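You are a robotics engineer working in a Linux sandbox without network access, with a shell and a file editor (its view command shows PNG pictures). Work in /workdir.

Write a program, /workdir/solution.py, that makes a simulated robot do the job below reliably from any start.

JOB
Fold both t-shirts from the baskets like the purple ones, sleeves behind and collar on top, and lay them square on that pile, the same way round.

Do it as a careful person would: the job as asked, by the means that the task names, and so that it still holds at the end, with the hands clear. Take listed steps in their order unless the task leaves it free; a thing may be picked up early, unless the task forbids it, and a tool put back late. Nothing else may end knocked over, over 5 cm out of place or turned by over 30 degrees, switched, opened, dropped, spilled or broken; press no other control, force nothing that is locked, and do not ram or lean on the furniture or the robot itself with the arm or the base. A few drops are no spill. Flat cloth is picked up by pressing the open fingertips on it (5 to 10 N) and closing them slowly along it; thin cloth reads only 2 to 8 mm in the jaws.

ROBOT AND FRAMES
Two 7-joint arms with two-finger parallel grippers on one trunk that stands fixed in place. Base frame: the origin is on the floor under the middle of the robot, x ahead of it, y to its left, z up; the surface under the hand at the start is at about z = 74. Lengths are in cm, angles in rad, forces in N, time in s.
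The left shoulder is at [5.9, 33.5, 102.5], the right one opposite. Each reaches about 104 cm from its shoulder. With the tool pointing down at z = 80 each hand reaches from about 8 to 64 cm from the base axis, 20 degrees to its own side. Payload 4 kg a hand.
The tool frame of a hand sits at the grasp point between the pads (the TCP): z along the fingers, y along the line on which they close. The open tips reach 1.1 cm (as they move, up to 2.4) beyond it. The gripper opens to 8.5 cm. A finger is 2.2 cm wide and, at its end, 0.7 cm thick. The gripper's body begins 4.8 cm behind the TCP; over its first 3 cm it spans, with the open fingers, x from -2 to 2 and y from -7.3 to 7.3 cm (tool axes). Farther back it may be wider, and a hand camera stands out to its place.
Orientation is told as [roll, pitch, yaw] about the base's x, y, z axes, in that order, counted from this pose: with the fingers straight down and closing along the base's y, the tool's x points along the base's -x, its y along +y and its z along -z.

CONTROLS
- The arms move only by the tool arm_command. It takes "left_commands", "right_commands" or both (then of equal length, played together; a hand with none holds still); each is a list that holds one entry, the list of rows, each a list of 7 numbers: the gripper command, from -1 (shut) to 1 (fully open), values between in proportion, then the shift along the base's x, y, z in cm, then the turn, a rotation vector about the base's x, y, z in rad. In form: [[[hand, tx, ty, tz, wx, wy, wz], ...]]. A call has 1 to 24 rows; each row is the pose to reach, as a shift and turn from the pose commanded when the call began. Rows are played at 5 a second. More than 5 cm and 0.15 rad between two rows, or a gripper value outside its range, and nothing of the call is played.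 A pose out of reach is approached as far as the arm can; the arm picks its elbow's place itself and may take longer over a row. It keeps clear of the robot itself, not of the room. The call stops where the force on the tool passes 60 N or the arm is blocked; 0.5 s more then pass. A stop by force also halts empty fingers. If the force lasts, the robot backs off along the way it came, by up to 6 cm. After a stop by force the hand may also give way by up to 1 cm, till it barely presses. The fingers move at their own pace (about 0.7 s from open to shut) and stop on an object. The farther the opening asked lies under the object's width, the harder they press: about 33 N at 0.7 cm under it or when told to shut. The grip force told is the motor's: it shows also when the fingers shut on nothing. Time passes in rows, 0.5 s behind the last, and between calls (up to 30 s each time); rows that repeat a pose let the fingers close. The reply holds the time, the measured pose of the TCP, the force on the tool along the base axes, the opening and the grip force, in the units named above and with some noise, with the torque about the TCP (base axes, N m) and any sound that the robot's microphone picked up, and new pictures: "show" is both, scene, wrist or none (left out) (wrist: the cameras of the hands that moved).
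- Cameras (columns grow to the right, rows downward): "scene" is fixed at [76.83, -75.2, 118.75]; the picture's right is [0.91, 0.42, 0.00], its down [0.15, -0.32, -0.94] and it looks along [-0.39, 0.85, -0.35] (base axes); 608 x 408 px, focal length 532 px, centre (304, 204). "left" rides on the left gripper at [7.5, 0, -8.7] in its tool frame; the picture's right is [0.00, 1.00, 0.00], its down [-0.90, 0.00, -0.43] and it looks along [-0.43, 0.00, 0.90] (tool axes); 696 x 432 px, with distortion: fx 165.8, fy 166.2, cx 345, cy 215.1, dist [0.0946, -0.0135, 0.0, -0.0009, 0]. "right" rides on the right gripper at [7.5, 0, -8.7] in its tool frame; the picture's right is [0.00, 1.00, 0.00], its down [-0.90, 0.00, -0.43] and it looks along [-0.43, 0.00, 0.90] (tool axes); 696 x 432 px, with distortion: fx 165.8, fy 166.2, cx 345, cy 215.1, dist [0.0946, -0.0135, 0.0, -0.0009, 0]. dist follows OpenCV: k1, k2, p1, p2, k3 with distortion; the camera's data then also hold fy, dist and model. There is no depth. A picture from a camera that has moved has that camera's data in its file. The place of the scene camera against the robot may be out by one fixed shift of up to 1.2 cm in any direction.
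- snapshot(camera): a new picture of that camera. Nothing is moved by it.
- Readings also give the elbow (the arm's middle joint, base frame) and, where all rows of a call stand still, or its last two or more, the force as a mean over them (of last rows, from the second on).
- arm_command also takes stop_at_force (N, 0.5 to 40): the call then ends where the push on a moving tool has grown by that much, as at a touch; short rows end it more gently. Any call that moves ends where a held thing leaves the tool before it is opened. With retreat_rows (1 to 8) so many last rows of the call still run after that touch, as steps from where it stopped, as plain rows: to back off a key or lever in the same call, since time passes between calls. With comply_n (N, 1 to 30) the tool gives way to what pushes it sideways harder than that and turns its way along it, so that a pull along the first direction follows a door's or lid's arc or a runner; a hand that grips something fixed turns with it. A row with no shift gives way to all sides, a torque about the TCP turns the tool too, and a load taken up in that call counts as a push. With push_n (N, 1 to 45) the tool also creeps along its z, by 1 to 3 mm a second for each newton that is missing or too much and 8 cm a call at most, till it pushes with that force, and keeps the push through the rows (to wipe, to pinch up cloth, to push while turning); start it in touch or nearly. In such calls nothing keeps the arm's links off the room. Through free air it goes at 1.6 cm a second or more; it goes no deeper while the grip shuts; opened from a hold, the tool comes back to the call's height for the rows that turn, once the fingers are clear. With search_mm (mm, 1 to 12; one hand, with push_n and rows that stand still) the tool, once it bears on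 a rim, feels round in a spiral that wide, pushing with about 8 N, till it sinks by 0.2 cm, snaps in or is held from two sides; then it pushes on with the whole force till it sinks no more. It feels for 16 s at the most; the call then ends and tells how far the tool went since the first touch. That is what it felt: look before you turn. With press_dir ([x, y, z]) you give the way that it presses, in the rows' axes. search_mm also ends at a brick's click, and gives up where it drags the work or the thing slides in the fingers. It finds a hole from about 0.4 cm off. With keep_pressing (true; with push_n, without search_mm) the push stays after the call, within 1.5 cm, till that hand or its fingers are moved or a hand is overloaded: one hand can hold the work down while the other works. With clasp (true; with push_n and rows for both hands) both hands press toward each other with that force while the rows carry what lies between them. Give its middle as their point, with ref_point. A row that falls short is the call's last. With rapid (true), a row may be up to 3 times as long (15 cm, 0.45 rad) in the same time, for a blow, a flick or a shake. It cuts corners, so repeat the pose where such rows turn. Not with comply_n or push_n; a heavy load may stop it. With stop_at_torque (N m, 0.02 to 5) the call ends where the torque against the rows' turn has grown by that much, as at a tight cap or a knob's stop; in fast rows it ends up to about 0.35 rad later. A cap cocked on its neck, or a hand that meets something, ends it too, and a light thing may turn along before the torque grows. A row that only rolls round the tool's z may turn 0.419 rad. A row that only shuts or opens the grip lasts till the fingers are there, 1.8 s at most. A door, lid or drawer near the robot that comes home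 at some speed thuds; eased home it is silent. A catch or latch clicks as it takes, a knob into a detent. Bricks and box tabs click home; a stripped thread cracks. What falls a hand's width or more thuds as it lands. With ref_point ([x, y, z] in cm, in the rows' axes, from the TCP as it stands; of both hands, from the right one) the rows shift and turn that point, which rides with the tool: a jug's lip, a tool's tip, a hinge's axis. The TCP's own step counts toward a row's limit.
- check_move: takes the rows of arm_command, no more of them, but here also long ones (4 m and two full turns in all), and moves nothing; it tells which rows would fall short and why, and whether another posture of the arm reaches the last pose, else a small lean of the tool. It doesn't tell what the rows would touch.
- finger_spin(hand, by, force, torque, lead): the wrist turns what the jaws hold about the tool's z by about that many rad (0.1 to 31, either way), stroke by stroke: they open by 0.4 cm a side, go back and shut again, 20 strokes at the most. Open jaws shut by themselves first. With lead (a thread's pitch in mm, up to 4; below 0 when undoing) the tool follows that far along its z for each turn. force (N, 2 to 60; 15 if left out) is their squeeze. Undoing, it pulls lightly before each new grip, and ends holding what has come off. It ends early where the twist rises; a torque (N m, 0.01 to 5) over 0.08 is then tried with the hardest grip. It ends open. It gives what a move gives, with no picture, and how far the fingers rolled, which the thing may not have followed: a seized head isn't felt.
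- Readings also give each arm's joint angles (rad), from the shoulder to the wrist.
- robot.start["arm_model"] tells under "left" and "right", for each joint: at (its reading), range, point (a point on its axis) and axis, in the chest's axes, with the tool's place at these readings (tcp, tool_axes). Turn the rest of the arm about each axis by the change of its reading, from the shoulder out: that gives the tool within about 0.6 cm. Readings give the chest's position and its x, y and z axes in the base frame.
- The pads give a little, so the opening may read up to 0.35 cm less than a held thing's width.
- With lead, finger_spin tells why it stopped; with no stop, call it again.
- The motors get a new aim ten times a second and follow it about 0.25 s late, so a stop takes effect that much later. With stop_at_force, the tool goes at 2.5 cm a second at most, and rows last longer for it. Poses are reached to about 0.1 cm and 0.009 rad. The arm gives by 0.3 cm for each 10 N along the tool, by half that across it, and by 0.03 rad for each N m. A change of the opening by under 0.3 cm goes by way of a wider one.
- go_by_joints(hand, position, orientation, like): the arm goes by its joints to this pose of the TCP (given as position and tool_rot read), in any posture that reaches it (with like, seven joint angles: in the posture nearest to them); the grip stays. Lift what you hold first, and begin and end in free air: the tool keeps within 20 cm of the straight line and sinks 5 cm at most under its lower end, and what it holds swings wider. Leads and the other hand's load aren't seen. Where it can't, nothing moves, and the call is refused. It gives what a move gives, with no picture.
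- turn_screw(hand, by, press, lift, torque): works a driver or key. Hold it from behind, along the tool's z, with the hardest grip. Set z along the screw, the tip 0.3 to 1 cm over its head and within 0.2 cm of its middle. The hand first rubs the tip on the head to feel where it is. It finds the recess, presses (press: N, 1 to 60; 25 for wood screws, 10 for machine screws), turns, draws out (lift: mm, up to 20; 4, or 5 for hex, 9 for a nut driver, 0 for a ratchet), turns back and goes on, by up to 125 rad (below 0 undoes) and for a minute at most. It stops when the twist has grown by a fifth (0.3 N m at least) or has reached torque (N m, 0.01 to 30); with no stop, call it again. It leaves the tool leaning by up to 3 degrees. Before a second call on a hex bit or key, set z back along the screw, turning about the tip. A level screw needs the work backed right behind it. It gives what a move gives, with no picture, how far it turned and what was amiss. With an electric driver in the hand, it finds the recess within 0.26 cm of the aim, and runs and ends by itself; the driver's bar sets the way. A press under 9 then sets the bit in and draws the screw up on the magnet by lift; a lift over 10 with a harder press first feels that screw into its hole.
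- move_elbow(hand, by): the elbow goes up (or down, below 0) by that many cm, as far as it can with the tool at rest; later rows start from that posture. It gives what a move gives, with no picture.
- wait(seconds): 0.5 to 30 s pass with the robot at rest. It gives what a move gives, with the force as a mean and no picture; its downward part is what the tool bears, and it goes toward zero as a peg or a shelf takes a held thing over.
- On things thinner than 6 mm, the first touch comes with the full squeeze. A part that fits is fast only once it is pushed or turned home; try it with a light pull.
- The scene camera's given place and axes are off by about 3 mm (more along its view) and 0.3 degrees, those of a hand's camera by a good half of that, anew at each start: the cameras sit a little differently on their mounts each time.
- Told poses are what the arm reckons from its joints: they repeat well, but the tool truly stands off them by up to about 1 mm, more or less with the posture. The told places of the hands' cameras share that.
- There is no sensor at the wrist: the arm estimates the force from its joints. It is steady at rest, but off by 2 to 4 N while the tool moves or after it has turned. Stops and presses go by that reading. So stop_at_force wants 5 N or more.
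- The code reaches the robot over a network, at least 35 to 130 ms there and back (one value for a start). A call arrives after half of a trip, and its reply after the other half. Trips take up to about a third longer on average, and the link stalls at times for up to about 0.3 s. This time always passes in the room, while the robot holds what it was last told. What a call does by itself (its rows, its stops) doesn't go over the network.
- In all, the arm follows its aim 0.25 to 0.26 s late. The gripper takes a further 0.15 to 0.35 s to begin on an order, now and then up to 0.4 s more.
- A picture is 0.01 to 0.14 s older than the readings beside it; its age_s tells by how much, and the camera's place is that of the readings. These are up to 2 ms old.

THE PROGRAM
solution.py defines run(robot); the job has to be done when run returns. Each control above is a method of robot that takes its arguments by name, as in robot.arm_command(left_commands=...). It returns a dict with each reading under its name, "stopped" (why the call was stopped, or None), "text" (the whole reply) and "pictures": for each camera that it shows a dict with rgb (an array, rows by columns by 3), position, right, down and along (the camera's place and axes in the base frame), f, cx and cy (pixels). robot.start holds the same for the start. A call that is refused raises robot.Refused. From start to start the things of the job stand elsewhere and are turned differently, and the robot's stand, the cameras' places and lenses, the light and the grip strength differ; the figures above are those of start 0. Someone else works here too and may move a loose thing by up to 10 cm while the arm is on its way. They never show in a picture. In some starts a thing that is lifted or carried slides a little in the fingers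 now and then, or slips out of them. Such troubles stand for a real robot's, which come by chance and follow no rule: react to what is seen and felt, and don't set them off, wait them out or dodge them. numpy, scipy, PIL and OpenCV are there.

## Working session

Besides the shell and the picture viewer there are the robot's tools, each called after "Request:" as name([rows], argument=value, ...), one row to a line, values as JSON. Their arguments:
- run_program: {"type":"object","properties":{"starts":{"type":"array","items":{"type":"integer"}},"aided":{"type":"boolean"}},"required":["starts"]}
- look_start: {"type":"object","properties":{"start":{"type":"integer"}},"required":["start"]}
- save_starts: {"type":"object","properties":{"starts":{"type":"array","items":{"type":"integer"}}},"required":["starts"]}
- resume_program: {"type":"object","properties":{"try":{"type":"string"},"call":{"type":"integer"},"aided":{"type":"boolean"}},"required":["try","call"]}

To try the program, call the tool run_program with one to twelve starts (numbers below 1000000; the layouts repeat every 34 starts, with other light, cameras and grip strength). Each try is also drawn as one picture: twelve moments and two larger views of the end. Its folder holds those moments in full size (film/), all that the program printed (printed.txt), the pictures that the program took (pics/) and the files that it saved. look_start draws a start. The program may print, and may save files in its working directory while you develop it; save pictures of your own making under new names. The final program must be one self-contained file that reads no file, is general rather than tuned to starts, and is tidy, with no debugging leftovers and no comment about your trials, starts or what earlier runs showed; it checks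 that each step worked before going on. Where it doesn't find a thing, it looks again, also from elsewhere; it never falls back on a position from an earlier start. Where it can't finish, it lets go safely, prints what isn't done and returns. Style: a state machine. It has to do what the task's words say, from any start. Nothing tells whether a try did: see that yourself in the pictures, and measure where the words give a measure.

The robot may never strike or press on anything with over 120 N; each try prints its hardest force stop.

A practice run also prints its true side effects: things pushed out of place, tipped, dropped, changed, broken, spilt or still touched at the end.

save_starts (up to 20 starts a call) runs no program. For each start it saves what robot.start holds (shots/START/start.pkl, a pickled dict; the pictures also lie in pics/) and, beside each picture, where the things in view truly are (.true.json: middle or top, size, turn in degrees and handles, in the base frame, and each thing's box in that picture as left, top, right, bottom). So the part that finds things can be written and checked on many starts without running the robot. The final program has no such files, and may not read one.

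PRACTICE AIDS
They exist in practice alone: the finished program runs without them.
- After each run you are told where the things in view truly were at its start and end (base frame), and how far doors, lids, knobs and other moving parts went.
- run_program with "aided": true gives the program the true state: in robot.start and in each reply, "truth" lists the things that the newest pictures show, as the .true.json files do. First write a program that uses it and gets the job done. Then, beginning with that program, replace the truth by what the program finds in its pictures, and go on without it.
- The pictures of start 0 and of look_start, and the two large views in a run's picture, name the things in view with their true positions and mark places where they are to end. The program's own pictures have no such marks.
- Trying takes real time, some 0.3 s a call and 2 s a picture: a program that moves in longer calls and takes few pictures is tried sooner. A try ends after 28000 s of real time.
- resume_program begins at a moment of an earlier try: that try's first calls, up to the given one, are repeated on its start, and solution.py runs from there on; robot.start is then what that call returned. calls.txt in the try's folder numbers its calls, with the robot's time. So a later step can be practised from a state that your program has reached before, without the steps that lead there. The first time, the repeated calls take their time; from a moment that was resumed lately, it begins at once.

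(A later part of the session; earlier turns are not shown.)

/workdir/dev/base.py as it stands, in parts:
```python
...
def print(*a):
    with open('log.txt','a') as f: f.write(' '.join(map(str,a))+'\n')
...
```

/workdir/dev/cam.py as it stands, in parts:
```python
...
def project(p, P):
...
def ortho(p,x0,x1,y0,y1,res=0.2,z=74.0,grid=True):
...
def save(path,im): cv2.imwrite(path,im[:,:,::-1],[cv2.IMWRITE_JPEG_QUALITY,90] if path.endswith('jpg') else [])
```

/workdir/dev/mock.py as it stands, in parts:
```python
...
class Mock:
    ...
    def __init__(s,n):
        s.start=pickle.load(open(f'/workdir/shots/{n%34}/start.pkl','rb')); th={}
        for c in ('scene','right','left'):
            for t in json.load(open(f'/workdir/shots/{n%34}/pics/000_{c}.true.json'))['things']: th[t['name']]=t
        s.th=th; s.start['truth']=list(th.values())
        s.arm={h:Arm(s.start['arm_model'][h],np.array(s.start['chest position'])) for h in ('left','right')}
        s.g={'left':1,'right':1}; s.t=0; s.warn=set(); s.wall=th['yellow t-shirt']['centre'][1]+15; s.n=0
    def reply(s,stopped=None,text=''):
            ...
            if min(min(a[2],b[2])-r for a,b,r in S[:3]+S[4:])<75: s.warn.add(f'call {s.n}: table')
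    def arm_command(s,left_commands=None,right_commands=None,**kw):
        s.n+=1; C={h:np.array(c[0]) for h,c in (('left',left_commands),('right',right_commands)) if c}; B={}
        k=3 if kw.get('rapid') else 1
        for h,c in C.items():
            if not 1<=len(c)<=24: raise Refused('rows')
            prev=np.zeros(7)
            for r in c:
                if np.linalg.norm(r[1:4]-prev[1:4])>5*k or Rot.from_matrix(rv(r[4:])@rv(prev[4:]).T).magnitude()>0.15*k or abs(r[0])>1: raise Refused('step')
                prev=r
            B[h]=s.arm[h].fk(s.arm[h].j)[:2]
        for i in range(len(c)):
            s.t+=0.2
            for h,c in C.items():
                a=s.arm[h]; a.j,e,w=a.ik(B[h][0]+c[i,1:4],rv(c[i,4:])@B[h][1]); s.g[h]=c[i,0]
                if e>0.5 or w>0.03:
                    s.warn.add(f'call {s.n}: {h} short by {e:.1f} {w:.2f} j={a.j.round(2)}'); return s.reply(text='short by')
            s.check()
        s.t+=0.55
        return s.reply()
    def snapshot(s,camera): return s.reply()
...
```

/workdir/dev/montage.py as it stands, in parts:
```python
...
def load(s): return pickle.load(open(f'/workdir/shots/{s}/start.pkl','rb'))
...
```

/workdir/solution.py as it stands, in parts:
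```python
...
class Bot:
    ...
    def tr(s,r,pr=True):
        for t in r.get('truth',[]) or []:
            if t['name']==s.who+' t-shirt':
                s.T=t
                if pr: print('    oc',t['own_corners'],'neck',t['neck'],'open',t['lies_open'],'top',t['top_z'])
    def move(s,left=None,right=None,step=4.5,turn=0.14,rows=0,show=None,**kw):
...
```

View /workdir/view/a.jpg

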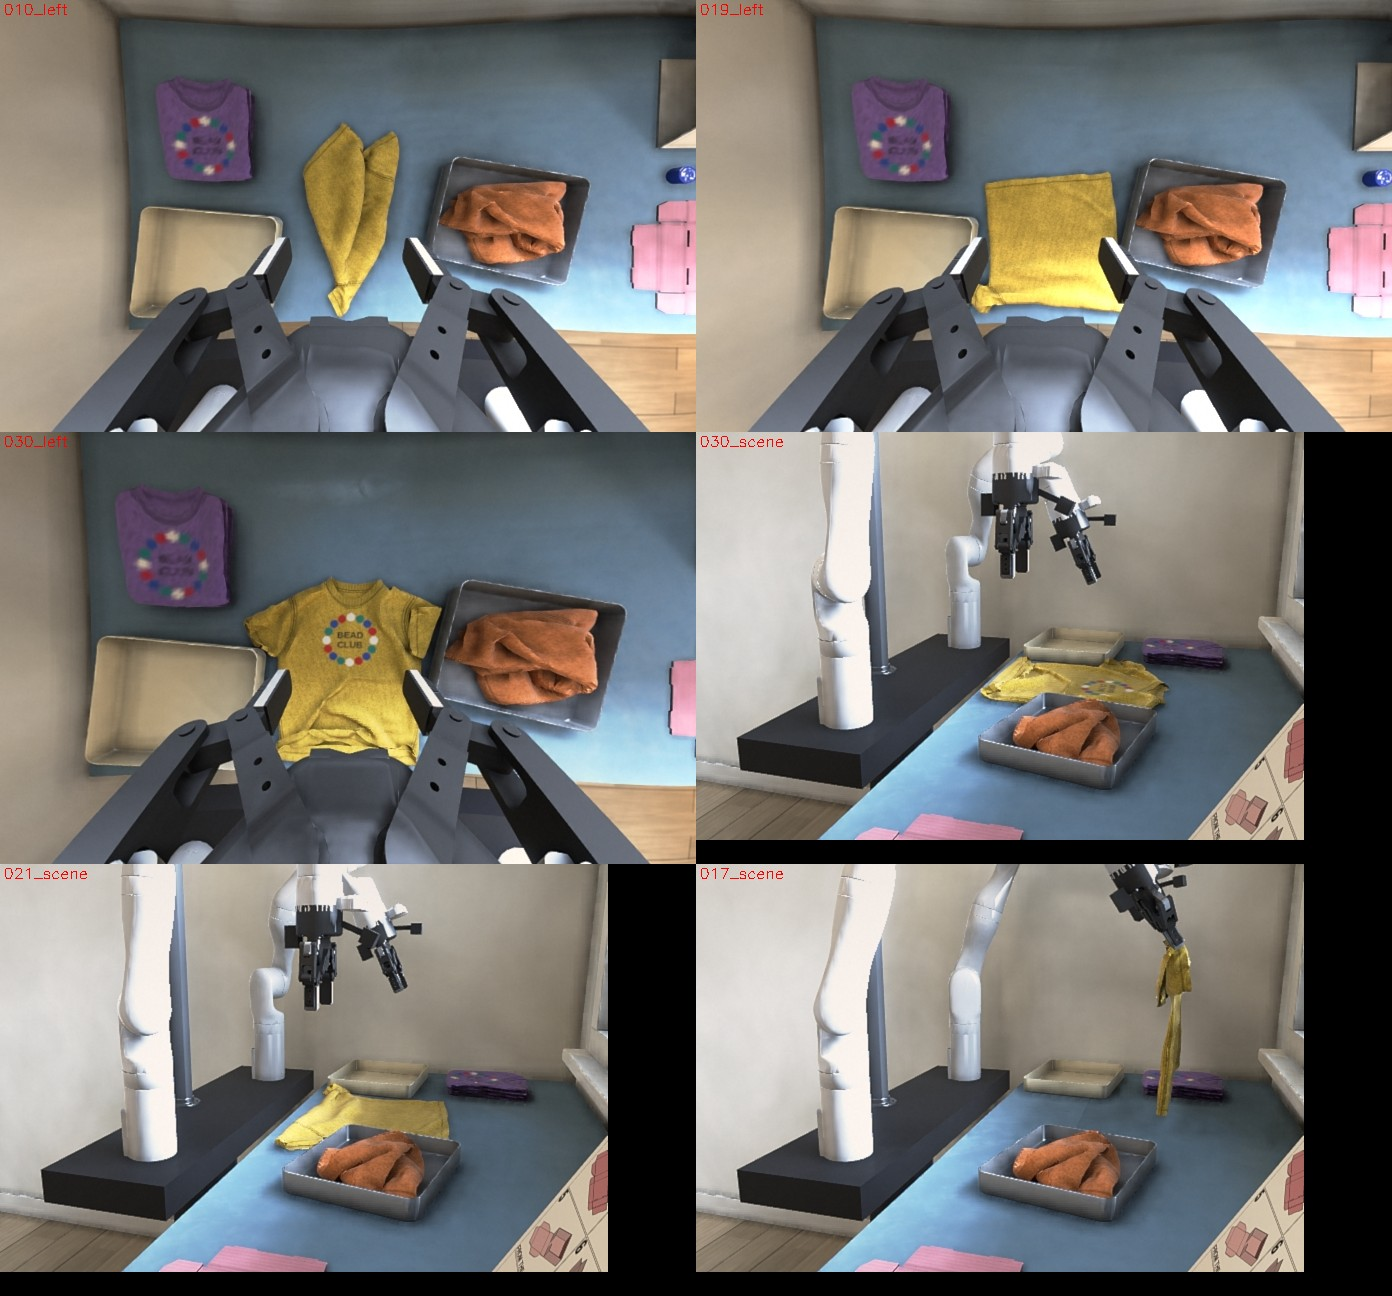

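```bash
cd /workdir; cat > /tmp/a.py <<'E'
import sys; sys.path.insert(0,'/workdir/dev')
from cam import *
ims=[];inf=[]
for n in range(34):
    st=pickle.load(open(f'shots/{n}/start.pkl','rb'))
    for c in ('left','right'):
        p=st['pictures'][c]; ims.append(p['rgb'].astype(np.float32)); inf.append([p['f'],p['fy'],p['cx'],p['cy'],*p['dist'],st[c+'_gripper_width']])
inf=np.array(inf); print(inf.min(0),inf.max(0)); print(st['pictures']['left'].keys(), st.keys())
S=np.array(ims); g=S.mean(3)
out=np.hstack([np.percentile(S,50,axis=0),np.percentile(S,10,axis=0)]).astype(np.uint8)
out=np.ascontiguousarray(out)
for x in range(0,696,50):
    for y in range(200,432,50): cv2.circle(out,(x,y),1,(255,0,0),-1)
save('view/a.jpg',out)
E
python3 /tmp/a.py
```

```text
[ 1.658e+02  1.662e+02  3.450e+02  2.151e+02  9.460e-02 -1.350e-02
  0.000e+00 -9.000e-04  0.000e+00  8.510e+00] [ 1.658e+02  1.662e+02  3.450e+02  2.151e+02  9.460e-02 -1.350e-02
  0.000e+00 -9.000e-04  0.000e+00  8.530e+00]
dict_keys(['position', 'right', 'down', 'along', 'f', 'cx', 'cy', 'fy', 'dist', 'model', 'age_s', 'rgb']) dict_keys(['stopped', 'text', 'time', 'left_position', 'left_tool_rot', 'left_ft_force', 'left_moment', 'left_gripper_width', 'left_finger_force', 'left_joint angles', 'left_elbow', 'right_position', 'right_tool_rot', 'right_ft_force', 'right_moment', 'right_gripper_width', 'right_finger_force', 'right_joint angles', 'right_elbow', 'chest position', 'chest axes', 'pictures', 'arm_model'])
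```

View /workdir/view/a.jpg

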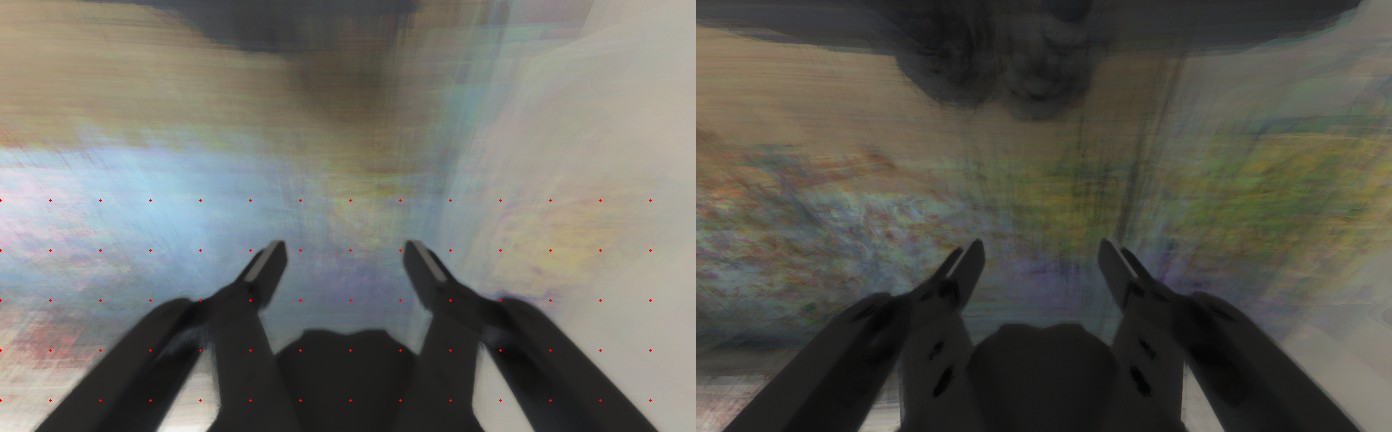

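```bash
cd /workdir; cat > /tmp/a.py <<'E'
import sys; sys.path.insert(0,'/workdir/dev')
from cam import *
L={}
poly=np.array([(20,432),(145,295),(195,282),(228,268),(262,226),(298,226),(298,270),(276,312),(345,305)]); poly=np.vstack([poly,(poly*[-1,1]+[690,0])[::-1]])
gm=np.zeros((432,696),np.uint8); cv2.fillPoly(gm,[poly],1)
tiles=[]
for n in range(34):
    st=pickle.load(open(f'shots/{n}/start.pkl','rb')); th={}
    for c in ('scene','right','left'):
        for t in json.load(open(f'shots/{n}/pics/000_{c}.true.json'))['things']:
            if 'purple' in t['name']: th['p%d'%(t['centre'][2]>76)]=t
            else: th[t['name']]=t
    L[n]=th
    p=st['pictures']['left']; c=th['cream basket']['centre']
    im=ortho(p,c[0]-22,c[0]+48,c[1]-25,c[1]+25,0.33,76,False); tiles.append(im[:212,:151])
    hsv=cv2.cvtColor(p['rgb'],cv2.COLOR_RGB2HSV)
    def samp(P):
        uv=project(p,P).round().astype(int); ok=(uv[:,0]>=0)&(uv[:,0]<696)&(uv[:,1]>=0)&(uv[:,1]<432); uv=uv[ok]; uv=uv[gm[uv[:,1],uv[:,0]]==0]
        return hsv[uv[:,1],uv[:,0]]
    g=np.random.default_rng(0).uniform(-1,1,(400,3))
    def pr(s): return '-' if len(s)<10 else ' '.join('%3d-%3d'%tuple(np.percentile(s[:,k],[10,90])) for k in range(3))
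    y=th['yellow t-shirt']['centre']; a=np.radians(th['cream basket']['yaw']); ax=np.array([np.cos(a),np.sin(a),0]); ay=np.array([np.sin(a),-np.cos(a),0])
    ring=np.array([[c[0],c[1],74.5]])+g[:,:1]*2*ax+ax*10.5+ay*np.sign(g[:,1:2])*(9+g[:,2:])
    if n%2==0: print(n,'Y',pr(samp(np.array([y[0],y[1],78])+g*[5,5,0])),'| B',pr(samp(ring)),'| T',pr(samp(np.array([c[0],c[1]-25,74])+g*[8,5,0])),'| P',pr(samp(np.array(th['p1']['centre'])+g*[10,8,0])))
pickle.dump(L,open('dev/truth0.pkl','wb'))
tiles+= [tiles[0]*0]*2
save('view/a.jpg',np.vstack([np.hstack(tiles[i:i+9]) for i in range(0,36,9)]))
E
python3 /tmp/a.py
```

```text
Traceback (most recent call last):
  File "/tmp/a.py", line 24, in <module>
    if n%2==0: print(n,'Y',pr(samp(np.array([y[0],y[1],78])+g*[5,5,0])),'| B',pr(samp(ring)),'| T',pr(samp(np.array([c[0],c[1]-25,74])+g*[8,5,0])),'| P',pr(samp(np.array(th['p1']['centre'])+g*[10,8,0])))
                                                                                                                                                                          ~~^^^^^^
KeyError: 'p1'
```

View /workdir/view/a.jpg

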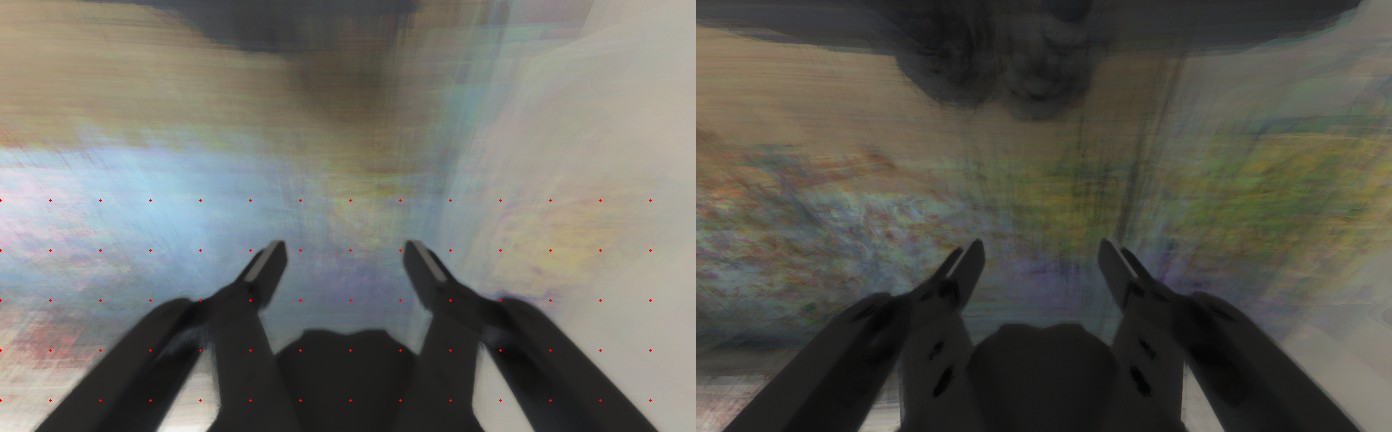

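```bash
cd /workdir; sed -i "s/th\['p1'\]\['centre'\]/th.get('p1',{'centre':[0,0,300.]})['centre']/" /tmp/a.py; python3 /tmp/a.py; python3 - <<'E'
import pickle,numpy as np
L=pickle.load(open('/workdir/dev/truth0.pkl','rb'))
for n in range(0,34,1):
    st=pickle.load(open(f'/workdir/shots/{n}/start.pkl','rb')); t=L[n]
    print(n,np.round(st['left_position']).astype(int),np.round(st['right_position']).astype(int),*[np.round(t[k]['centre'][:2]).astype(int) if k in t else '-' for k in ('cream basket','grey basket','p1')], t['cream basket']['foot_top_z'][0])
E
```

```text
0 Y  22- 23 153-167 141-205 | B  25- 27  34- 43 109-174 | T 104-105  88- 94 186-204 | P -
2 Y  23- 26 145-172 139-229 | B  27- 42  10- 34 124-236 | T  99-100  65- 76 235-242 | P -
4 Y  23- 25 153-165 110-196 | B  30- 32  35- 39  99-154 | T 102-103  88- 96 171-193 | P 115-130  83-115 119-157
6 Y  21- 22 152-169 130-179 | B  18- 23  37- 45 114-143 | T 104-106  74- 85 148-179 | P -Traceback (most recent call last):
  File "/tmp/a.py", line 14, in <module>
    p=st['pictures']['left']; c=th['cream basket']['centre']
                                ~~^^^^^^^^^^^^^^^^
KeyError: 'cream basket'
Traceback (most recent call last):
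  File "<stdin>", line 2, in <module>
FileNotFoundError: [Errno 2] No such file or directory: '/workdir/dev/truth0.pkl'
```

View /workdir/view/a.jpg

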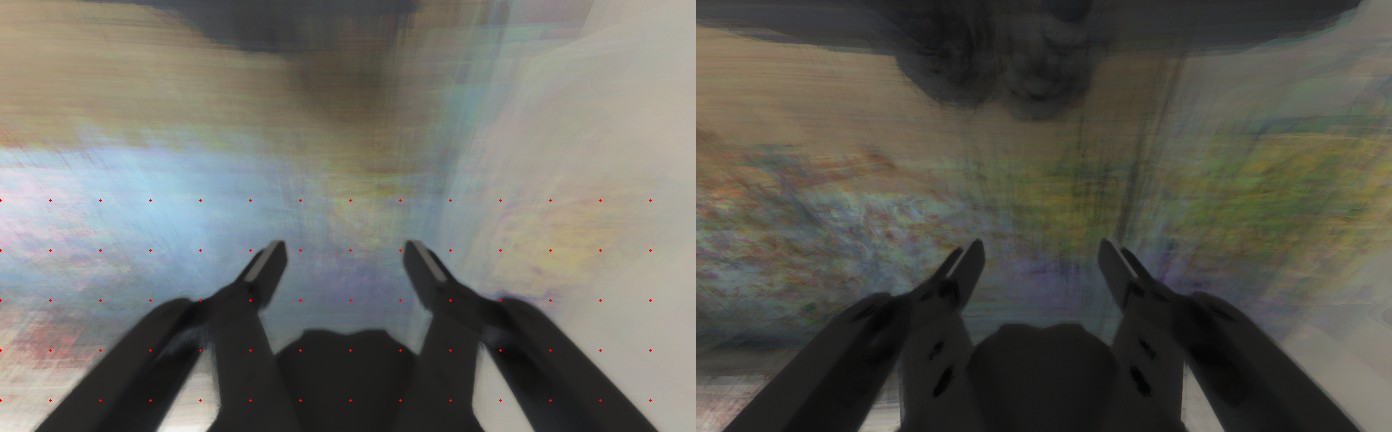

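```bash
cd /workdir; cat > dev/core.py <<'E'
import numpy as np
import cv2
from scipy.spatial.transform import Rotation

HANDS = ("left", "right")
SIDE = {"left": 1.0, "right": -1.0}
TABLE = 74.0
OPEN = 8.5
TIP = 2.4
UPPER_ARM, FOREARM, HAND = 42.1, 31.4, 33.4
DOWN = np.diag([1.0, -1.0, -1.0])
TOLD_ZERO = np.diag([-1.0, 1.0, -1.0])


def vec(*values):
    return np.array(values, float)


def unit(v):
    return np.asarray(v, float) / max(np.linalg.norm(v), 1e-9)


def heading(v):
    return float(np.degrees(np.arctan2(v[1], v[0])))


def towards(degrees):
    return vec(np.cos(np.radians(degrees)), np.sin(np.radians(degrees)))


def wrap(degrees, period=360.0):
    return (degrees + period / 2) % period - period / 2


def turn_matrix(degrees):
    return Rotation.from_rotvec(np.radians(degrees)).as_matrix()


def pose(xy, z, yaw=0.0, width=0.0, tilt=(0.0, 0.0)):
    return vec(xy[0], xy[1], z, tilt[0], tilt[1], yaw, width)


def changed(q, dx=0.0, dy=0.0, dz=0.0, z=None, width=None):
    q = q + vec(dx, dy, dz, 0, 0, 0, 0)
    q[2] = q[2] if z is None else z
    q[6] = q[6] if width is None else width
    return q


def tool_axes(q):
    return turn_matrix([q[4], -q[3], 0]) @ turn_matrix([0, 0, q[5]]) @ DOWN


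def finger_axis(q):
    tilt = np.radians(np.hypot(q[3], q[4]))
    return vec(*(np.sin(tilt) * unit(q[3:5])), -np.cos(tilt))


def tool_point(q):
    return q[:3] - TIP * finger_axis(q)


class Trouble(Exception):
    pass


class Arms:
    def __init__(self, robot):
        self.robot, start = robot, robot.start
        self.shoulder, self.at = {}, {}
        for hand in HANDS:
            self.shoulder[hand] = vec(*start["arm_model"][hand]["point"][1]) + start["chest position"]
            yaw = self.bearing(hand, start[hand + "_position"]) - SIDE[hand] * np.degrees(start[hand + "_joint angles"][6])
            self.at[hand] = pose((0, 0), 0, yaw, start[hand + "_gripper_width"])
        self.read(start)

    def bearing(self, hand, point):
        return heading(np.asarray(point)[:2] - self.shoulder[hand][:2])

    def read(self, reply):
        self.reply = reply
        for hand in HANDS:
            axes = Rotation.from_euler("xyz", reply[hand + "_tool_rot"]).as_matrix() @ TOLD_ZERO
            along, old = axes[:, 2], self.at[hand]
            tilt = unit(along[:2]) * np.degrees(np.arctan2(np.hypot(*along[:2]), -along[2]))
            yaw = heading((turn_matrix([tilt[1], -tilt[0], 0]).T @ axes)[:, 0])
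            tip = reply[hand + "_position"] + TIP * along
            self.at[hand] = pose(tip, tip[2], old[5] + wrap(yaw - old[5]), old[6], tilt)

    def strain(self, hand, q):
        along = finger_axis(q)
        wrist = q[:3] - HAND * along - self.shoulder[hand]
        span, out = np.linalg.norm(wrist), np.hypot(*wrist[:2])
        cosine = (span ** 2 + FOREARM ** 2 - UPPER_ARM ** 2) / (2 * span * FOREARM)
        slope = np.arctan2(wrist[2], out) - np.arccos(np.clip(cosine, -1, 1))
        bend = np.arccos(np.clip(vec(*(np.cos(slope) * unit(wrist[:2])), np.sin(slope)) @ along, -1, 1))
        return max(0.0, span - 69.0) + max(0.0, 34.0 - span) + max(0.0, 14.0 - out) + 30 * max(0.0, bend - 1.85)

    def reach(self, hand, q):
        outward = towards(self.bearing(hand, q))
        options = [q + vec(0, 0, 0, *(outward * extra), 0, 0) for extra in range(0, 100, 2)]
        return min(options, key=lambda option: round(self.strain(hand, option), 1))

    def pinch_pose(self, hand, xy, z, yaws, width, lean=0.0):
        """Jaws level, closing across one of the yaws; leaning or turning only as far as reach demands."""
        bearing, best = self.bearing(hand, xy), None
        for wanted in np.atleast_1d(yaws):
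            wanted = bearing + wrap(wanted - bearing)
            for twist in (0, 10, -10, 20, -20, 30, -30, 45, -45, 60, -60, 75, -75, 90, -90):
                yaw = wanted + twist
                for extra in (*range(0, 60, 3), -5, -10, -15, -20):
                    q = pose(xy, z, yaw, width, towards(yaw) * (lean + extra))
                    cost = abs(extra) + 0.8 * abs(twist) + 0.05 * abs(yaw - bearing) + 50 * self.strain(hand, q)
                    cost += 1000 * (abs(yaw - bearing) > 150 or not -25 <= lean + extra <= 58)
                    if best is None or cost < best[0]:
                        best = cost, q
        return best[1]

    def move(self, paths, step=4.2, rows=1, **options):
        paths = {hand: np.atleast_2d(path) for hand, path in paths.items()}
        ahead = [{hand: paths[hand][k] for hand in paths} for k in range(min(map(len, paths.values())))]
        while ahead:
            plan, here = [], self.at
            for k, there in enumerate(ahead):
                count = max(rows, *(self.rows_between(here[hand], there[hand], step) for hand in paths))
                plan += [(k + (i == count), {hand: here[hand] + (there[hand] - here[hand]) * i / count for hand in paths})
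                         for i in range(1, count + 1)]
                here = there
            done, last = plan[:24][-1]
            commands = {hand + "_commands": [[self.row(self.at[hand], row[hand]) for _, row in plan[:24]]] for hand in paths}
            reply = self.robot.arm_command(**commands, **(options if len(plan) <= 24 else {k: v for k, v in options.items() if k != "show"}) | ({} if "show" in options and len(plan) <= 24 else {"show": "none"}))
            self.at.update({hand: last[hand].copy() for hand in paths})
            self.read(reply)
            miss = max(np.linalg.norm(self.at[hand][:3] - last[hand][:3]) for hand in paths)
            if reply["stopped"] or miss > (6.0 if "push_n" in options else 1.5):
                raise Trouble(reply["stopped"] or "a pose was out of reach " + str([l[:200] for l in reply['text'].split('\n') if 'short' in l][:2]))
            ahead = ahead[done:]

    @staticmethod
    def rows_between(a, b, step):
        axes = [tool_axes(a + (b - a) * k / 6) for k in range(7)]
        swing = 6 * max(Rotation.from_matrix(q @ p.T).magnitude() for p, q in zip(axes, axes[1:]))
        return int(np.ceil(max(np.linalg.norm(b[:3] - a[:3]) / step, swing / 0.14)))

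    @staticmethod
    def row(origin, q):
        turn = Rotation.from_matrix(tool_axes(q) @ tool_axes(origin).T).as_rotvec()
        grip = np.clip(2 * q[6] / OPEN - 1, -1, 1)
        return [float(v) for v in (grip, *(tool_point(q) - tool_point(origin)), *turn)]

    def picture(self, camera):
        return self.robot.snapshot(camera=camera)["pictures"][camera]
E
cat > dev/devhook.py <<'E'

import os, time, traceback, pickle
START=int(os.getcwd().split('start')[-1].split('_')[0]) if 'start' in os.getcwd() else -1
MOCK='mock' in os.getcwd()
T0=time.time()
def print(*a):
    with open('log.txt','a') as f: f.write(' '.join(map(str,a))+'\n')
class Spy:
    def __init__(s,r):
        s.r=r; s.start=r.start; s.Refused=r.Refused; s.truth={}; s.n=0; s.last=r.start; s.keep(r.start)
    def keep(s,rep):
        if 'left_position' in rep: s.last=rep
        for t in rep.get('truth',[]) or []:
            nm=t['name']
            if 'purple' in nm: nm='pile%d'%(t['centre'][2]>76)
            s.truth[nm]=t
        return rep
    def __getattr__(s,k):
        f=getattr(s.r,k)
        def g(*a,**kw):
            s.n+=1; return s.keep(f(*a,**kw))
        return g
    def log(s,tag):
        r=s.last; o=f"[{tag}] #{s.n} t={r.get('time')} real={time.time()-T0:.0f}"
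        for h in HANDS: o+=f" | {np.round(r[h+'_position'],1).tolist()} Fz{r[h+'_ft_force'][2]} w{r[h+'_gripper_width']}"
        print(o)
E
cat > dev/e6.py <<'E'

CELL=0.25
GRIPPER=np.array([(20,432),(145,295),(195,282),(228,268),(262,226),(298,226),(298,270),(276,312),(345,305)])
GM=np.zeros((432,696),np.uint8); cv2.fillPoly(GM,[np.vstack([GRIPPER,(GRIPPER*[-1,1]+[690,0])[::-1]])],1)
def project(p,P):
    d=P-np.asarray(p['position']); z=d@np.asarray(p['along']); ok=z>0.5; z=np.where(ok,z,1)
    x=d@np.asarray(p['right'])/z; y=d@np.asarray(p['down'])/z
    k1,k2,p1,p2,k3=p['dist']; r2=x*x+y*y; ok&=r2<4.5; g=1+k1*r2+k2*r2*r2+k3*r2**3
    x,y=x*g+2*p1*x*y+p2*(r2+2*x*x), y*g+p1*(r2+2*y*y)+2*p2*x*y
    return np.where(ok,p['f']*x+p['cx'],-9).astype(np.float32),np.where(ok,p['fy']*y+p['cy'],-9).astype(np.float32)
def sil(pics,c,z,tag,R=32):
    X,Y=np.meshgrid(c[0]+R-CELL*np.arange(int(2*R/CELL)),c[1]+R-CELL*np.arange(int(2*R/CELL)),indexing='ij'); P=np.stack([X,Y,np.full_like(X,z)],-1)
    m=np.ones(X.shape,bool); seen=np.zeros(X.shape,bool); out=np.zeros(X.shape+(3,),np.uint8)
    for p in pics[::-1]:
        u,v=project(p,P); im=cv2.remap(p['rgb'],u,v,cv2.INTER_CUBIC); ok=cv2.remap(1-GM,u,v,cv2.INTER_NEAREST)>0
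        h=cv2.cvtColor(cv2.GaussianBlur(im,(0,0),0.8),cv2.COLOR_RGB2HSV)
        m&=~ok|((h[...,0]>=17)&(h[...,0]<=34)&(h[...,1]>112)); seen|=ok; out[ok]=im[ok]
    m=cv2.morphologyEx((m&seen).astype(np.uint8),cv2.MORPH_OPEN,np.ones((3,3),np.uint8))
    cv2.imwrite(f'o_{tag}.png',out[:,:,::-1]); pickle.dump((c,R,z),open(f'o_{tag}.pkl','wb'))
    cs=cv2.findContours(m,cv2.RETR_EXTERNAL,cv2.CHAIN_APPROX_NONE)[0]
    if not cs or MOCK: return None
    k=max(cs,key=cv2.contourArea)[:,0]
    return np.stack([c[0]+R-CELL*k[:,1],c[1]+R-CELL*k[:,0]],1)
class Exp:
    def __init__(s,robot,V):
        s.r=Spy(robot); s.a=Arms(s.r); s.V=V
        s.lay=LAYOUT[START%34]
    def R(s,h,*a,**k): return s.a.reach(h,pose(*a,**k))
    def rise(s,z=100):
        s.a.move({h:s.a.reach(h,changed(s.a.at[h],z=max(z,s.a.at[h][2]))) for h in HANDS})
    def look(s,tag,c=None,z=74.5):
        a=s.a; x,y=(s.hx,s.yc) if c is None else (c[0]-20,c[1])
        Q={h:s.R(h,(x+8,y+SIDE[h]*15),105,0,OPEN,(20,0)) for h in HANDS}
        up={h:a.reach(h,changed(a.at[h],z=max(a.at[h][2],88))) for h in HANDS}
        a.move({h:[up[h],Q[h]] for h in HANDS},show='wrist'); s.r.log(tag)
        T=s.T=s.r.truth.get('yellow t-shirt'); print('    oc',T['own_corners'],'neck',T['neck'],'open',T['lies_open'],'top',T['top_z'])
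        s.S=sil([a.reply['pictures'][h] for h in HANDS],(x+20,y),z,tag)
    def pinch(s,Q,park=None):
        a=s.a
        lift={h:1.1*np.sin(np.radians(np.hypot(*q[3:5]))) for h,q in Q.items()}
        P={h:[changed(q,dz=12),changed(q,dz=1.0+lift[h])] for h,q in Q.items()}
        if park:
            for h,q in park.items(): P[h]=[q,q]
        a.move(P)
        a.move({h:a.at[h] for h in Q},rows=3,push_n=7,press_dir=[0,0,-1])
        a.move({h:changed(a.at[h],width=0) for h in Q},push_n=7,press_dir=[0,0,-1]); s.r.log('pinch')
    def release(s,hs,w=3.5,mode=None):
        a=s.a; mode=mode or s.V['rel']
        if mode=='press':
            a.move({h:changed(a.at[h],z=TABLE+0.6+1.1*np.sin(np.radians(np.hypot(*a.at[h][3:5])))) for h in hs},step=1.5)
        a.move({h:[changed(a.at[h],width=w)]*3+[changed(a.at[h],width=w,dz=1.5),changed(a.at[h],width=w,dz=8)] for h in hs})
    def park(s,h): return s.R(h,(max(s.hx,35),s.yc+SIDE[h]*38 if h=='right' else s.yc+30),103,0,OPEN)
    def arc(s,h,d,way,lean,zend=1.6,n=6):
        q=s.a.at[h]; out=[]
        for k in range(1,n+1):
            t=np.pi*k/n; p=q[:2]+way*d*(1-np.cos(t))/2
            out.append(s.a.reach(h,pose(p,TABLE+zend*k/n+0.4*(1-k/n)+0.36*d*np.sin(t),q[5],0,q[3:5]-way*lean*k/n)))
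        return out
    def run(s):
        a,V,L=s.a,s.V,s.lay; print(V)
        a.move({h:s.R(h,(max(a.at[h][0],40),a.at[h][1]-(8 if h=='left' else 10)),107,0,OPEN,(25,0)) for h in HANDS},show='wrist'); s.r.log('survey')
        pickle.dump(s.r.truth,open('truth0.pkl','wb'))
        s.yc=(L['cb'][1]+L['gb'][1])/2; s.hx=max(L['cb'][0]-12,30); yc,hx=s.yc,s.hx
        T=s.r.truth['yellow t-shirt']; c=vec(*T['centre'][:2]); g=vec(*T['own_corners'][3][:2])+vec(-1.2,-0.5); o=heading(g-c)
        q=a.pinch_pose('left',g,74.6,[o,o+180] if V['cone']=='flip' else [o],3)
        s.pinch({'left':q},{'right':s.park('right')})
        end=vec(max(hx,38)+32,yc-14); way=towards(-42); top=end-47*way
        y1=q[5]+(wrap(-42-o+90)-90 if V['cone']=='same' else wrap(-42-o+180))
        if y1>120: y1-=360
        a.move({'left':[a.reach('left',changed(q,z=100,width=0)),s.R('left',(max(g[0],42),g[1]),126,q[5]),s.R('left',top,124,y1)]+[s.R('left',top+(end-top)*k/4,123-(123-76)*k/4,y1) for k in range(1,5)]})
        s.release(['left'],mode='plain'); s.look('1cone',c=(end[0]-14,yc))
        oc=np.array(s.T['own_corners'])[:,:2]
        if MOCK: oc=np.array([end,end,top+(-3,-8),end])
        far,near=oc[3],oc[2]
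        s.pinch({'left':a.pinch_pose('left',near+unit(far-near)*0.5,TABLE,[-42,138],3),'right':a.pinch_pose('right',far+unit(near-far)*0.8,TABLE,[-42,138],3)})
        up={h:a.reach(h,changed(a.at[h],dz=16)) for h in HANDS}
        yw={h:-SIDE[h]*60 for h in HANDS}
        a.move({h:[up[h],s.R(h,(max(hx+8,42),yc+SIDE[h]*20.5),114,yw[h]),s.R(h,(hx+1,yc+SIDE[h]*20.5),109,yw[h]),s.R(h,(hx+18,yc+SIDE[h]*20.5),93,yw[h]),s.R(h,(hx+33,yc+SIDE[h]*19),81,yw[h])] for h in HANDS})
        s.release(HANDS,mode='plain'); s.look('2pair')
        oc=np.array(s.T['own_corners'])[:,:2]
        if MOCK: oc=np.array([[hx+2,yc+16],[hx+2,yc-16]])
        C=dict(zip(HANDS,sorted(oc[:2],key=lambda p:-p[1]))); across=unit(C['left']-C['right']); along=vec(across[1],-across[0]); rot=heading(along)
        yw={h:{'y':0,'x':-90*SIDE[h],'d':45*SIDE[h]}[V['hem']] for h in HANDS}
        ins={'y':(1.0,1.0),'x':(1.0,1.2),'d':(1.0,1.0)}[V['hem']]
        s.pinch({h:a.pinch_pose(h,C[h]+along*ins[0]-across*SIDE[h]*ins[1],TABLE,[rot+yw[h]],3) for h in HANDS})
        half=np.linalg.norm(a.at['left'][:2]-a.at['right'][:2])/2+V['tight']; print('half',half)
        W=lambda h,x,z,t=0:s.R(h,(hx+x,yc+SIDE[h]*half),z,yw[h],0,(t,0))
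        a.move({h:[W(h,12,90),W(h,26,106),W(h,40,119),W(h,44,117),W(h,33,106.5,20),W(h,20,93.5,20),W(h,8,82,V['t']),W(h,3,77,V['t']),W(h,0.5,75.6,V['t'])] for h in HANDS})
        s.release(HANDS); s.look('3flat')
        oc=np.array(s.T['own_corners'])[:,:2]; neck=vec(*s.T['neck'][:2])
        if MOCK: oc=np.array([[hx,yc+16],[hx,yc-16]]); neck=vec(hx+38,yc)
        C=dict(zip(HANDS,sorted(oc[:2],key=lambda p:-p[1]))); o=(C['left']+C['right'])/2; along=unit(neck-o); across=vec(-along[1],along[0]); rot=heading(along)
        top=41.0; edge={h:(21,15.75) for h in HANDS}
        if s.S is not None:
            u,v=(s.S-o)@along,(s.S-o)@across; top=u.max()
            edge={h:(np.max(SIDE[h]*v[np.abs(u-(top-12))<1]),np.max(SIDE[h]*v[np.abs(u-3)<1])) for h in HANDS}
        print('top',top,'edge',edge)
        def fold(items):
            Q={}; D={}
            for h,sd,k in items:
                e=edge[sd][k]; Q[h]=a.pinch_pose(h,o+along*((top-12),2.5)[k]+across*SIDE[sd]*(e-1.0),TABLE,[rot],3); D[h]=2*(e-1.0-9.3)-1.5-0.5
            other=[h for h in HANDS if h not in Q]
            s.pinch(Q,{h:s.park(h) for h in other})
            a.move({h:s.arc(h,D[h],-across*SIDE[sd],V['lean']) for h,sd,k in items},step=2.5)
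            s.release(list(Q))
        for sd in HANDS:
            ot=HANDS[sd=='left']
            if V['side']=='two': fold([(sd,sd,0),(ot,sd,1)])
            else:
                for k in ((0,1) if V['side']=='sleeve' else (1,0)): fold([(sd,sd,k)])
            s.look('4'+sd)
        hem=0; mid=0; hw=9.4
        if s.S is not None:
            u,v=(s.S-o)@along,(s.S-o)@across; top=u.max(); vv=v[np.abs(u-4)<1]; mid=(vv.max()+vv.min())/2; hw=(vv.max()-vv.min())/2; hem=np.median(u[(np.abs(v-mid)<7)&(u<8)])
        print('strip',hem,top,mid,hw)
        if V['len']=='x': Q={h:a.pinch_pose(h,o+along*(hem+1.3)+across*(mid+SIDE[h]*7),TABLE,[rot-90*SIDE[h]],3.6,25) for h in HANDS}
        else: Q={h:a.pinch_pose(h,o+along*(hem+1.6)+across*(mid+SIDE[h]*(hw-1.2)),TABLE,[rot],3.6)+vec(0,0,0,0,-SIDE[h]*8,0,0) for h in HANDS}
        s.pinch(Q)
        a.move({h:s.arc(h,2*(top-22.4-hem-1.5)-2.5,along,0,3.0,8) for h in HANDS},step=3)
        s.release(HANDS,mode='plain'); s.look('5len')
        near=18; mid=0; top=41
        if s.S is not None:
            u,v=(s.S-o)@along,(s.S-o)@across; top=u.max(); vv=v[np.abs(u-u.min()-3)<1]; mid=(vv.max()+vv.min())/2; near=np.min(u[np.abs(v-mid)<2]); print('pack',near,top,mid,vv.max()-vv.min())
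        w=V['w']; q=a.pinch_pose('left',o+along*(near+w/2-0.6)+across*mid,TABLE+1,[rot-90],w)+vec(0,0,0,8,0,0,0)
        s.pinch({'left':q},{'right':s.park('right')})
        P=s.r.truth.get('pile1',{'centre':[L['cb'][0]+29,L['pile'][1]]})['centre']; P=vec(*P[:2]); ln=top-near-w/2; e=P-vec(11.45-w/2,0); g=a.at['left'][:2]
        W=lambda p,z,y,t=0:s.R('left',p,z,y,0,(t,0))
        a.move({'left':[W(g+(6,0),84,-90),W(g+(14,0),100,-90),W(g+(12,3),106,-60),W(e+(ln,0),104,90)]},show='both'); s.r.log('hang')
        a.move({'left':[W(e+(ln+1,0),78.2+ln+1,90,30),W(e+(ln/2,0),78.2+ln/2+1.5,90,35),W(e+(2,0),83,90,40),W(e,80.2,90,40)]},step=3)
        q=a.at['left']; a.move({'left':[changed(q,width=3)]*3+[changed(q,width=3,dx=-3,dz=2),changed(q,width=3,dx=-4,dz=10)]})
        a.move({'left':s.R('left',P+(-16,0),106,0,OPEN,(25,0))},show='both'); s.r.log('end')
        T=s.r.truth['yellow t-shirt']; print(T); print(s.r.truth.get('pile1'))
        sil([a.reply['pictures']['left']],P,80,'6end',20)
VAR={22:'same y 0 0 plain two 0 x 4',33:'same x 0 30 plain two 30 y 4',31:'same d 0 0 press two 30 x 6',5:'flip y 0.5 0 press sleeve 0 y 6',24:'same x 0.5 30 press sleeve 30 x 5',29:'flip d 0.5 20 plain sleeve 30 y 5',
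     19:'same y 0.5 20 plain hem 30 x 4',21:'flip x 0 30 plain hem 0 y 4',20:'same d 1 0 press hem 30 x 6',25:'same y 1 20 press sleeve 15 y 3',15:'same x 1 30 plain sleeve 15 x 3',17:'flip d 0 0 plain sleeve 0 x 5'}
def run(robot):
    v=VAR[START%34].split(); V=dict(zip('cone hem tight t rel side lean len w'.split(),[float(x) if x[0].isdigit() else x for x in v]))
    try: Exp(robot,V).run()
    except Exception: print(traceback.format_exc()[-900:])
E
python3 - <<'E'
import pickle,numpy as np
L=pickle.load(open('/workdir/dev/layouts.pkl','rb'))
open('/workdir/dev/lay.py','w').write('LAYOUT='+repr({k:{'cb':np.round(v['cb'],1).tolist(),'gb':np.round(v['gb'],1).tolist(),'pile':[float(x) for x in v['pile']]} for k,v in L.items()})+'\n')
E
cat > dev/mk.sh <<'E'
#!/bin/bash
cd /workdir/dev; cat core.py devhook.py lay.py "$@" > /workdir/solution.py
E
dev/mk.sh e6.py; sed -i "s/s.wall=th\['yellow t-shirt'\]\['centre'\]\[1\]+15/s.wall=pickle.load(open('\/workdir\/dev\/layouts.pkl','rb'))[n%34]['pile'][1]+17/" dev/mock.py; time python3 dev/mock.py 22 33 31 5 24 29 19 21 20 25 15 17 | cut -c1-400; for n in 22 33 31 5 24 29 19 21 20 25 15 17; do tail -n 2 /tmp/mock_start$n/log.txt | cut -c1-100; done
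```

```text
22 t 122 calls 49 []
33 t 57 calls 21 ['call 21: right short by 2.1 0.03 j=[ 1.53  0.57  1.1   2.53  0.88 -0.27  0.04]']
31 t 125 calls 52 []
5 t 130 calls 63 []
24 t 57 calls 21 ['call 21: left short by 0.5 0.01 j=[ 0.58  0.51  0.41  2.53  0.16 -0.39  1.13]']
29 t 51 calls 20 ['call 20: left short by 2.6 0.04 j=[ 1.23  0.59  0.57  2.53  0.3  -0.22 -1.87]']
19 t 135 calls 59 []
21 t 130 calls 58 []
20 t 140 calls 64 []
25 t 136 calls 64 []
15 t 56 calls 21 ['call 21: left short by 7.5 0.13 j=[-1.66  0.81 -1.12  2.53 -0.53 -0.55  3.  ]']
17 t 129 calls 58 []
{'name': 'yellow t-shirt', 'centre': [41.1, 38.6, 77.0], 'corners': [[30.7, 47.2, 75.1], [38.3, 27.5
None
<run_path>.Trouble: a pose was out of reach ['short by']

{'name': 'yellow t-shirt', 'centre': [39.1, 36.6, 77.0], 'corners': [[28.7, 45.1, 75.1], [36.5, 25.4
None
{'name': 'yellow t-shirt', 'centre': [50.6, 39.8, 77.0], 'corners': [[40.5, 48.7, 75.1], [47.5, 28.7
None
<run_path>.Trouble: a pose was out of reach ['short by']

<run_path>.Trouble: a pose was out of reach ['short by']

{'name': 'yellow t-shirt', 'centre': [55.0, 62.2, 77.0], 'corners': [[43.2, 68.8, 75.1], [54.3, 50.8
None
{'name': 'yellow t-shirt', 'centre': [60.0, 46.2, 77.0], 'corners': [[51.6, 56.7, 75.1], [54.9, 35.9
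None
{'name': 'yellow t-shirt', 'centre': [56.0, 42.8, 77.0], 'corners': [[45.4, 51.1, 75.1], [53.5, 31.6
None
{'name': 'yellow t-shirt', 'centre': [56.1, 42.0, 77.0], 'corners': [[46.0, 50.8, 75.1], [53.0, 30.9
None
<run_path>.Trouble: a pose was out of reach ['short by']

{'name': 'yellow t-shirt', 'centre': [59.0, 58.1, 77.0], 'corners': [[48.9, 67.0, 75.1], [55.9, 47.1
None
real	0m19.242s
user	0m18.430s
sys	0m0.444s
```

```bash
cd /workdir; python3 - <<'E'
s=open('dev/core.py').read()
s=s.replace("""        return min(options, key""","""        options += [q * vec(1, 1, 1, share, share, 1, 1) for share in np.arange(0.9, -0.01, -0.1)]
        options.sort(key=lambda option: np.linalg.norm(option[3:5] - q[3:5]))
        return min(options, key""")
open('dev/core.py','w').write(s)
E
dev/mk.sh e6.py; python3 dev/mock.py 22 33 31 5 24 29 19 21 20 25 15 17 | cut -c1-400
```

```text
22 t 122 calls 49 []
33 t 121 calls 49 []
31 t 125 calls 52 []
5 t 130 calls 63 []
24 t 141 calls 64 []
29 t 127 calls 58 []
19 t 135 calls 59 []
21 t 130 calls 58 ['call 20: arms close', 'call 21: arms close']
20 t 140 calls 64 []
25 t 136 calls 64 []
15 t 137 calls 59 []
17 t 129 calls 58 []
```

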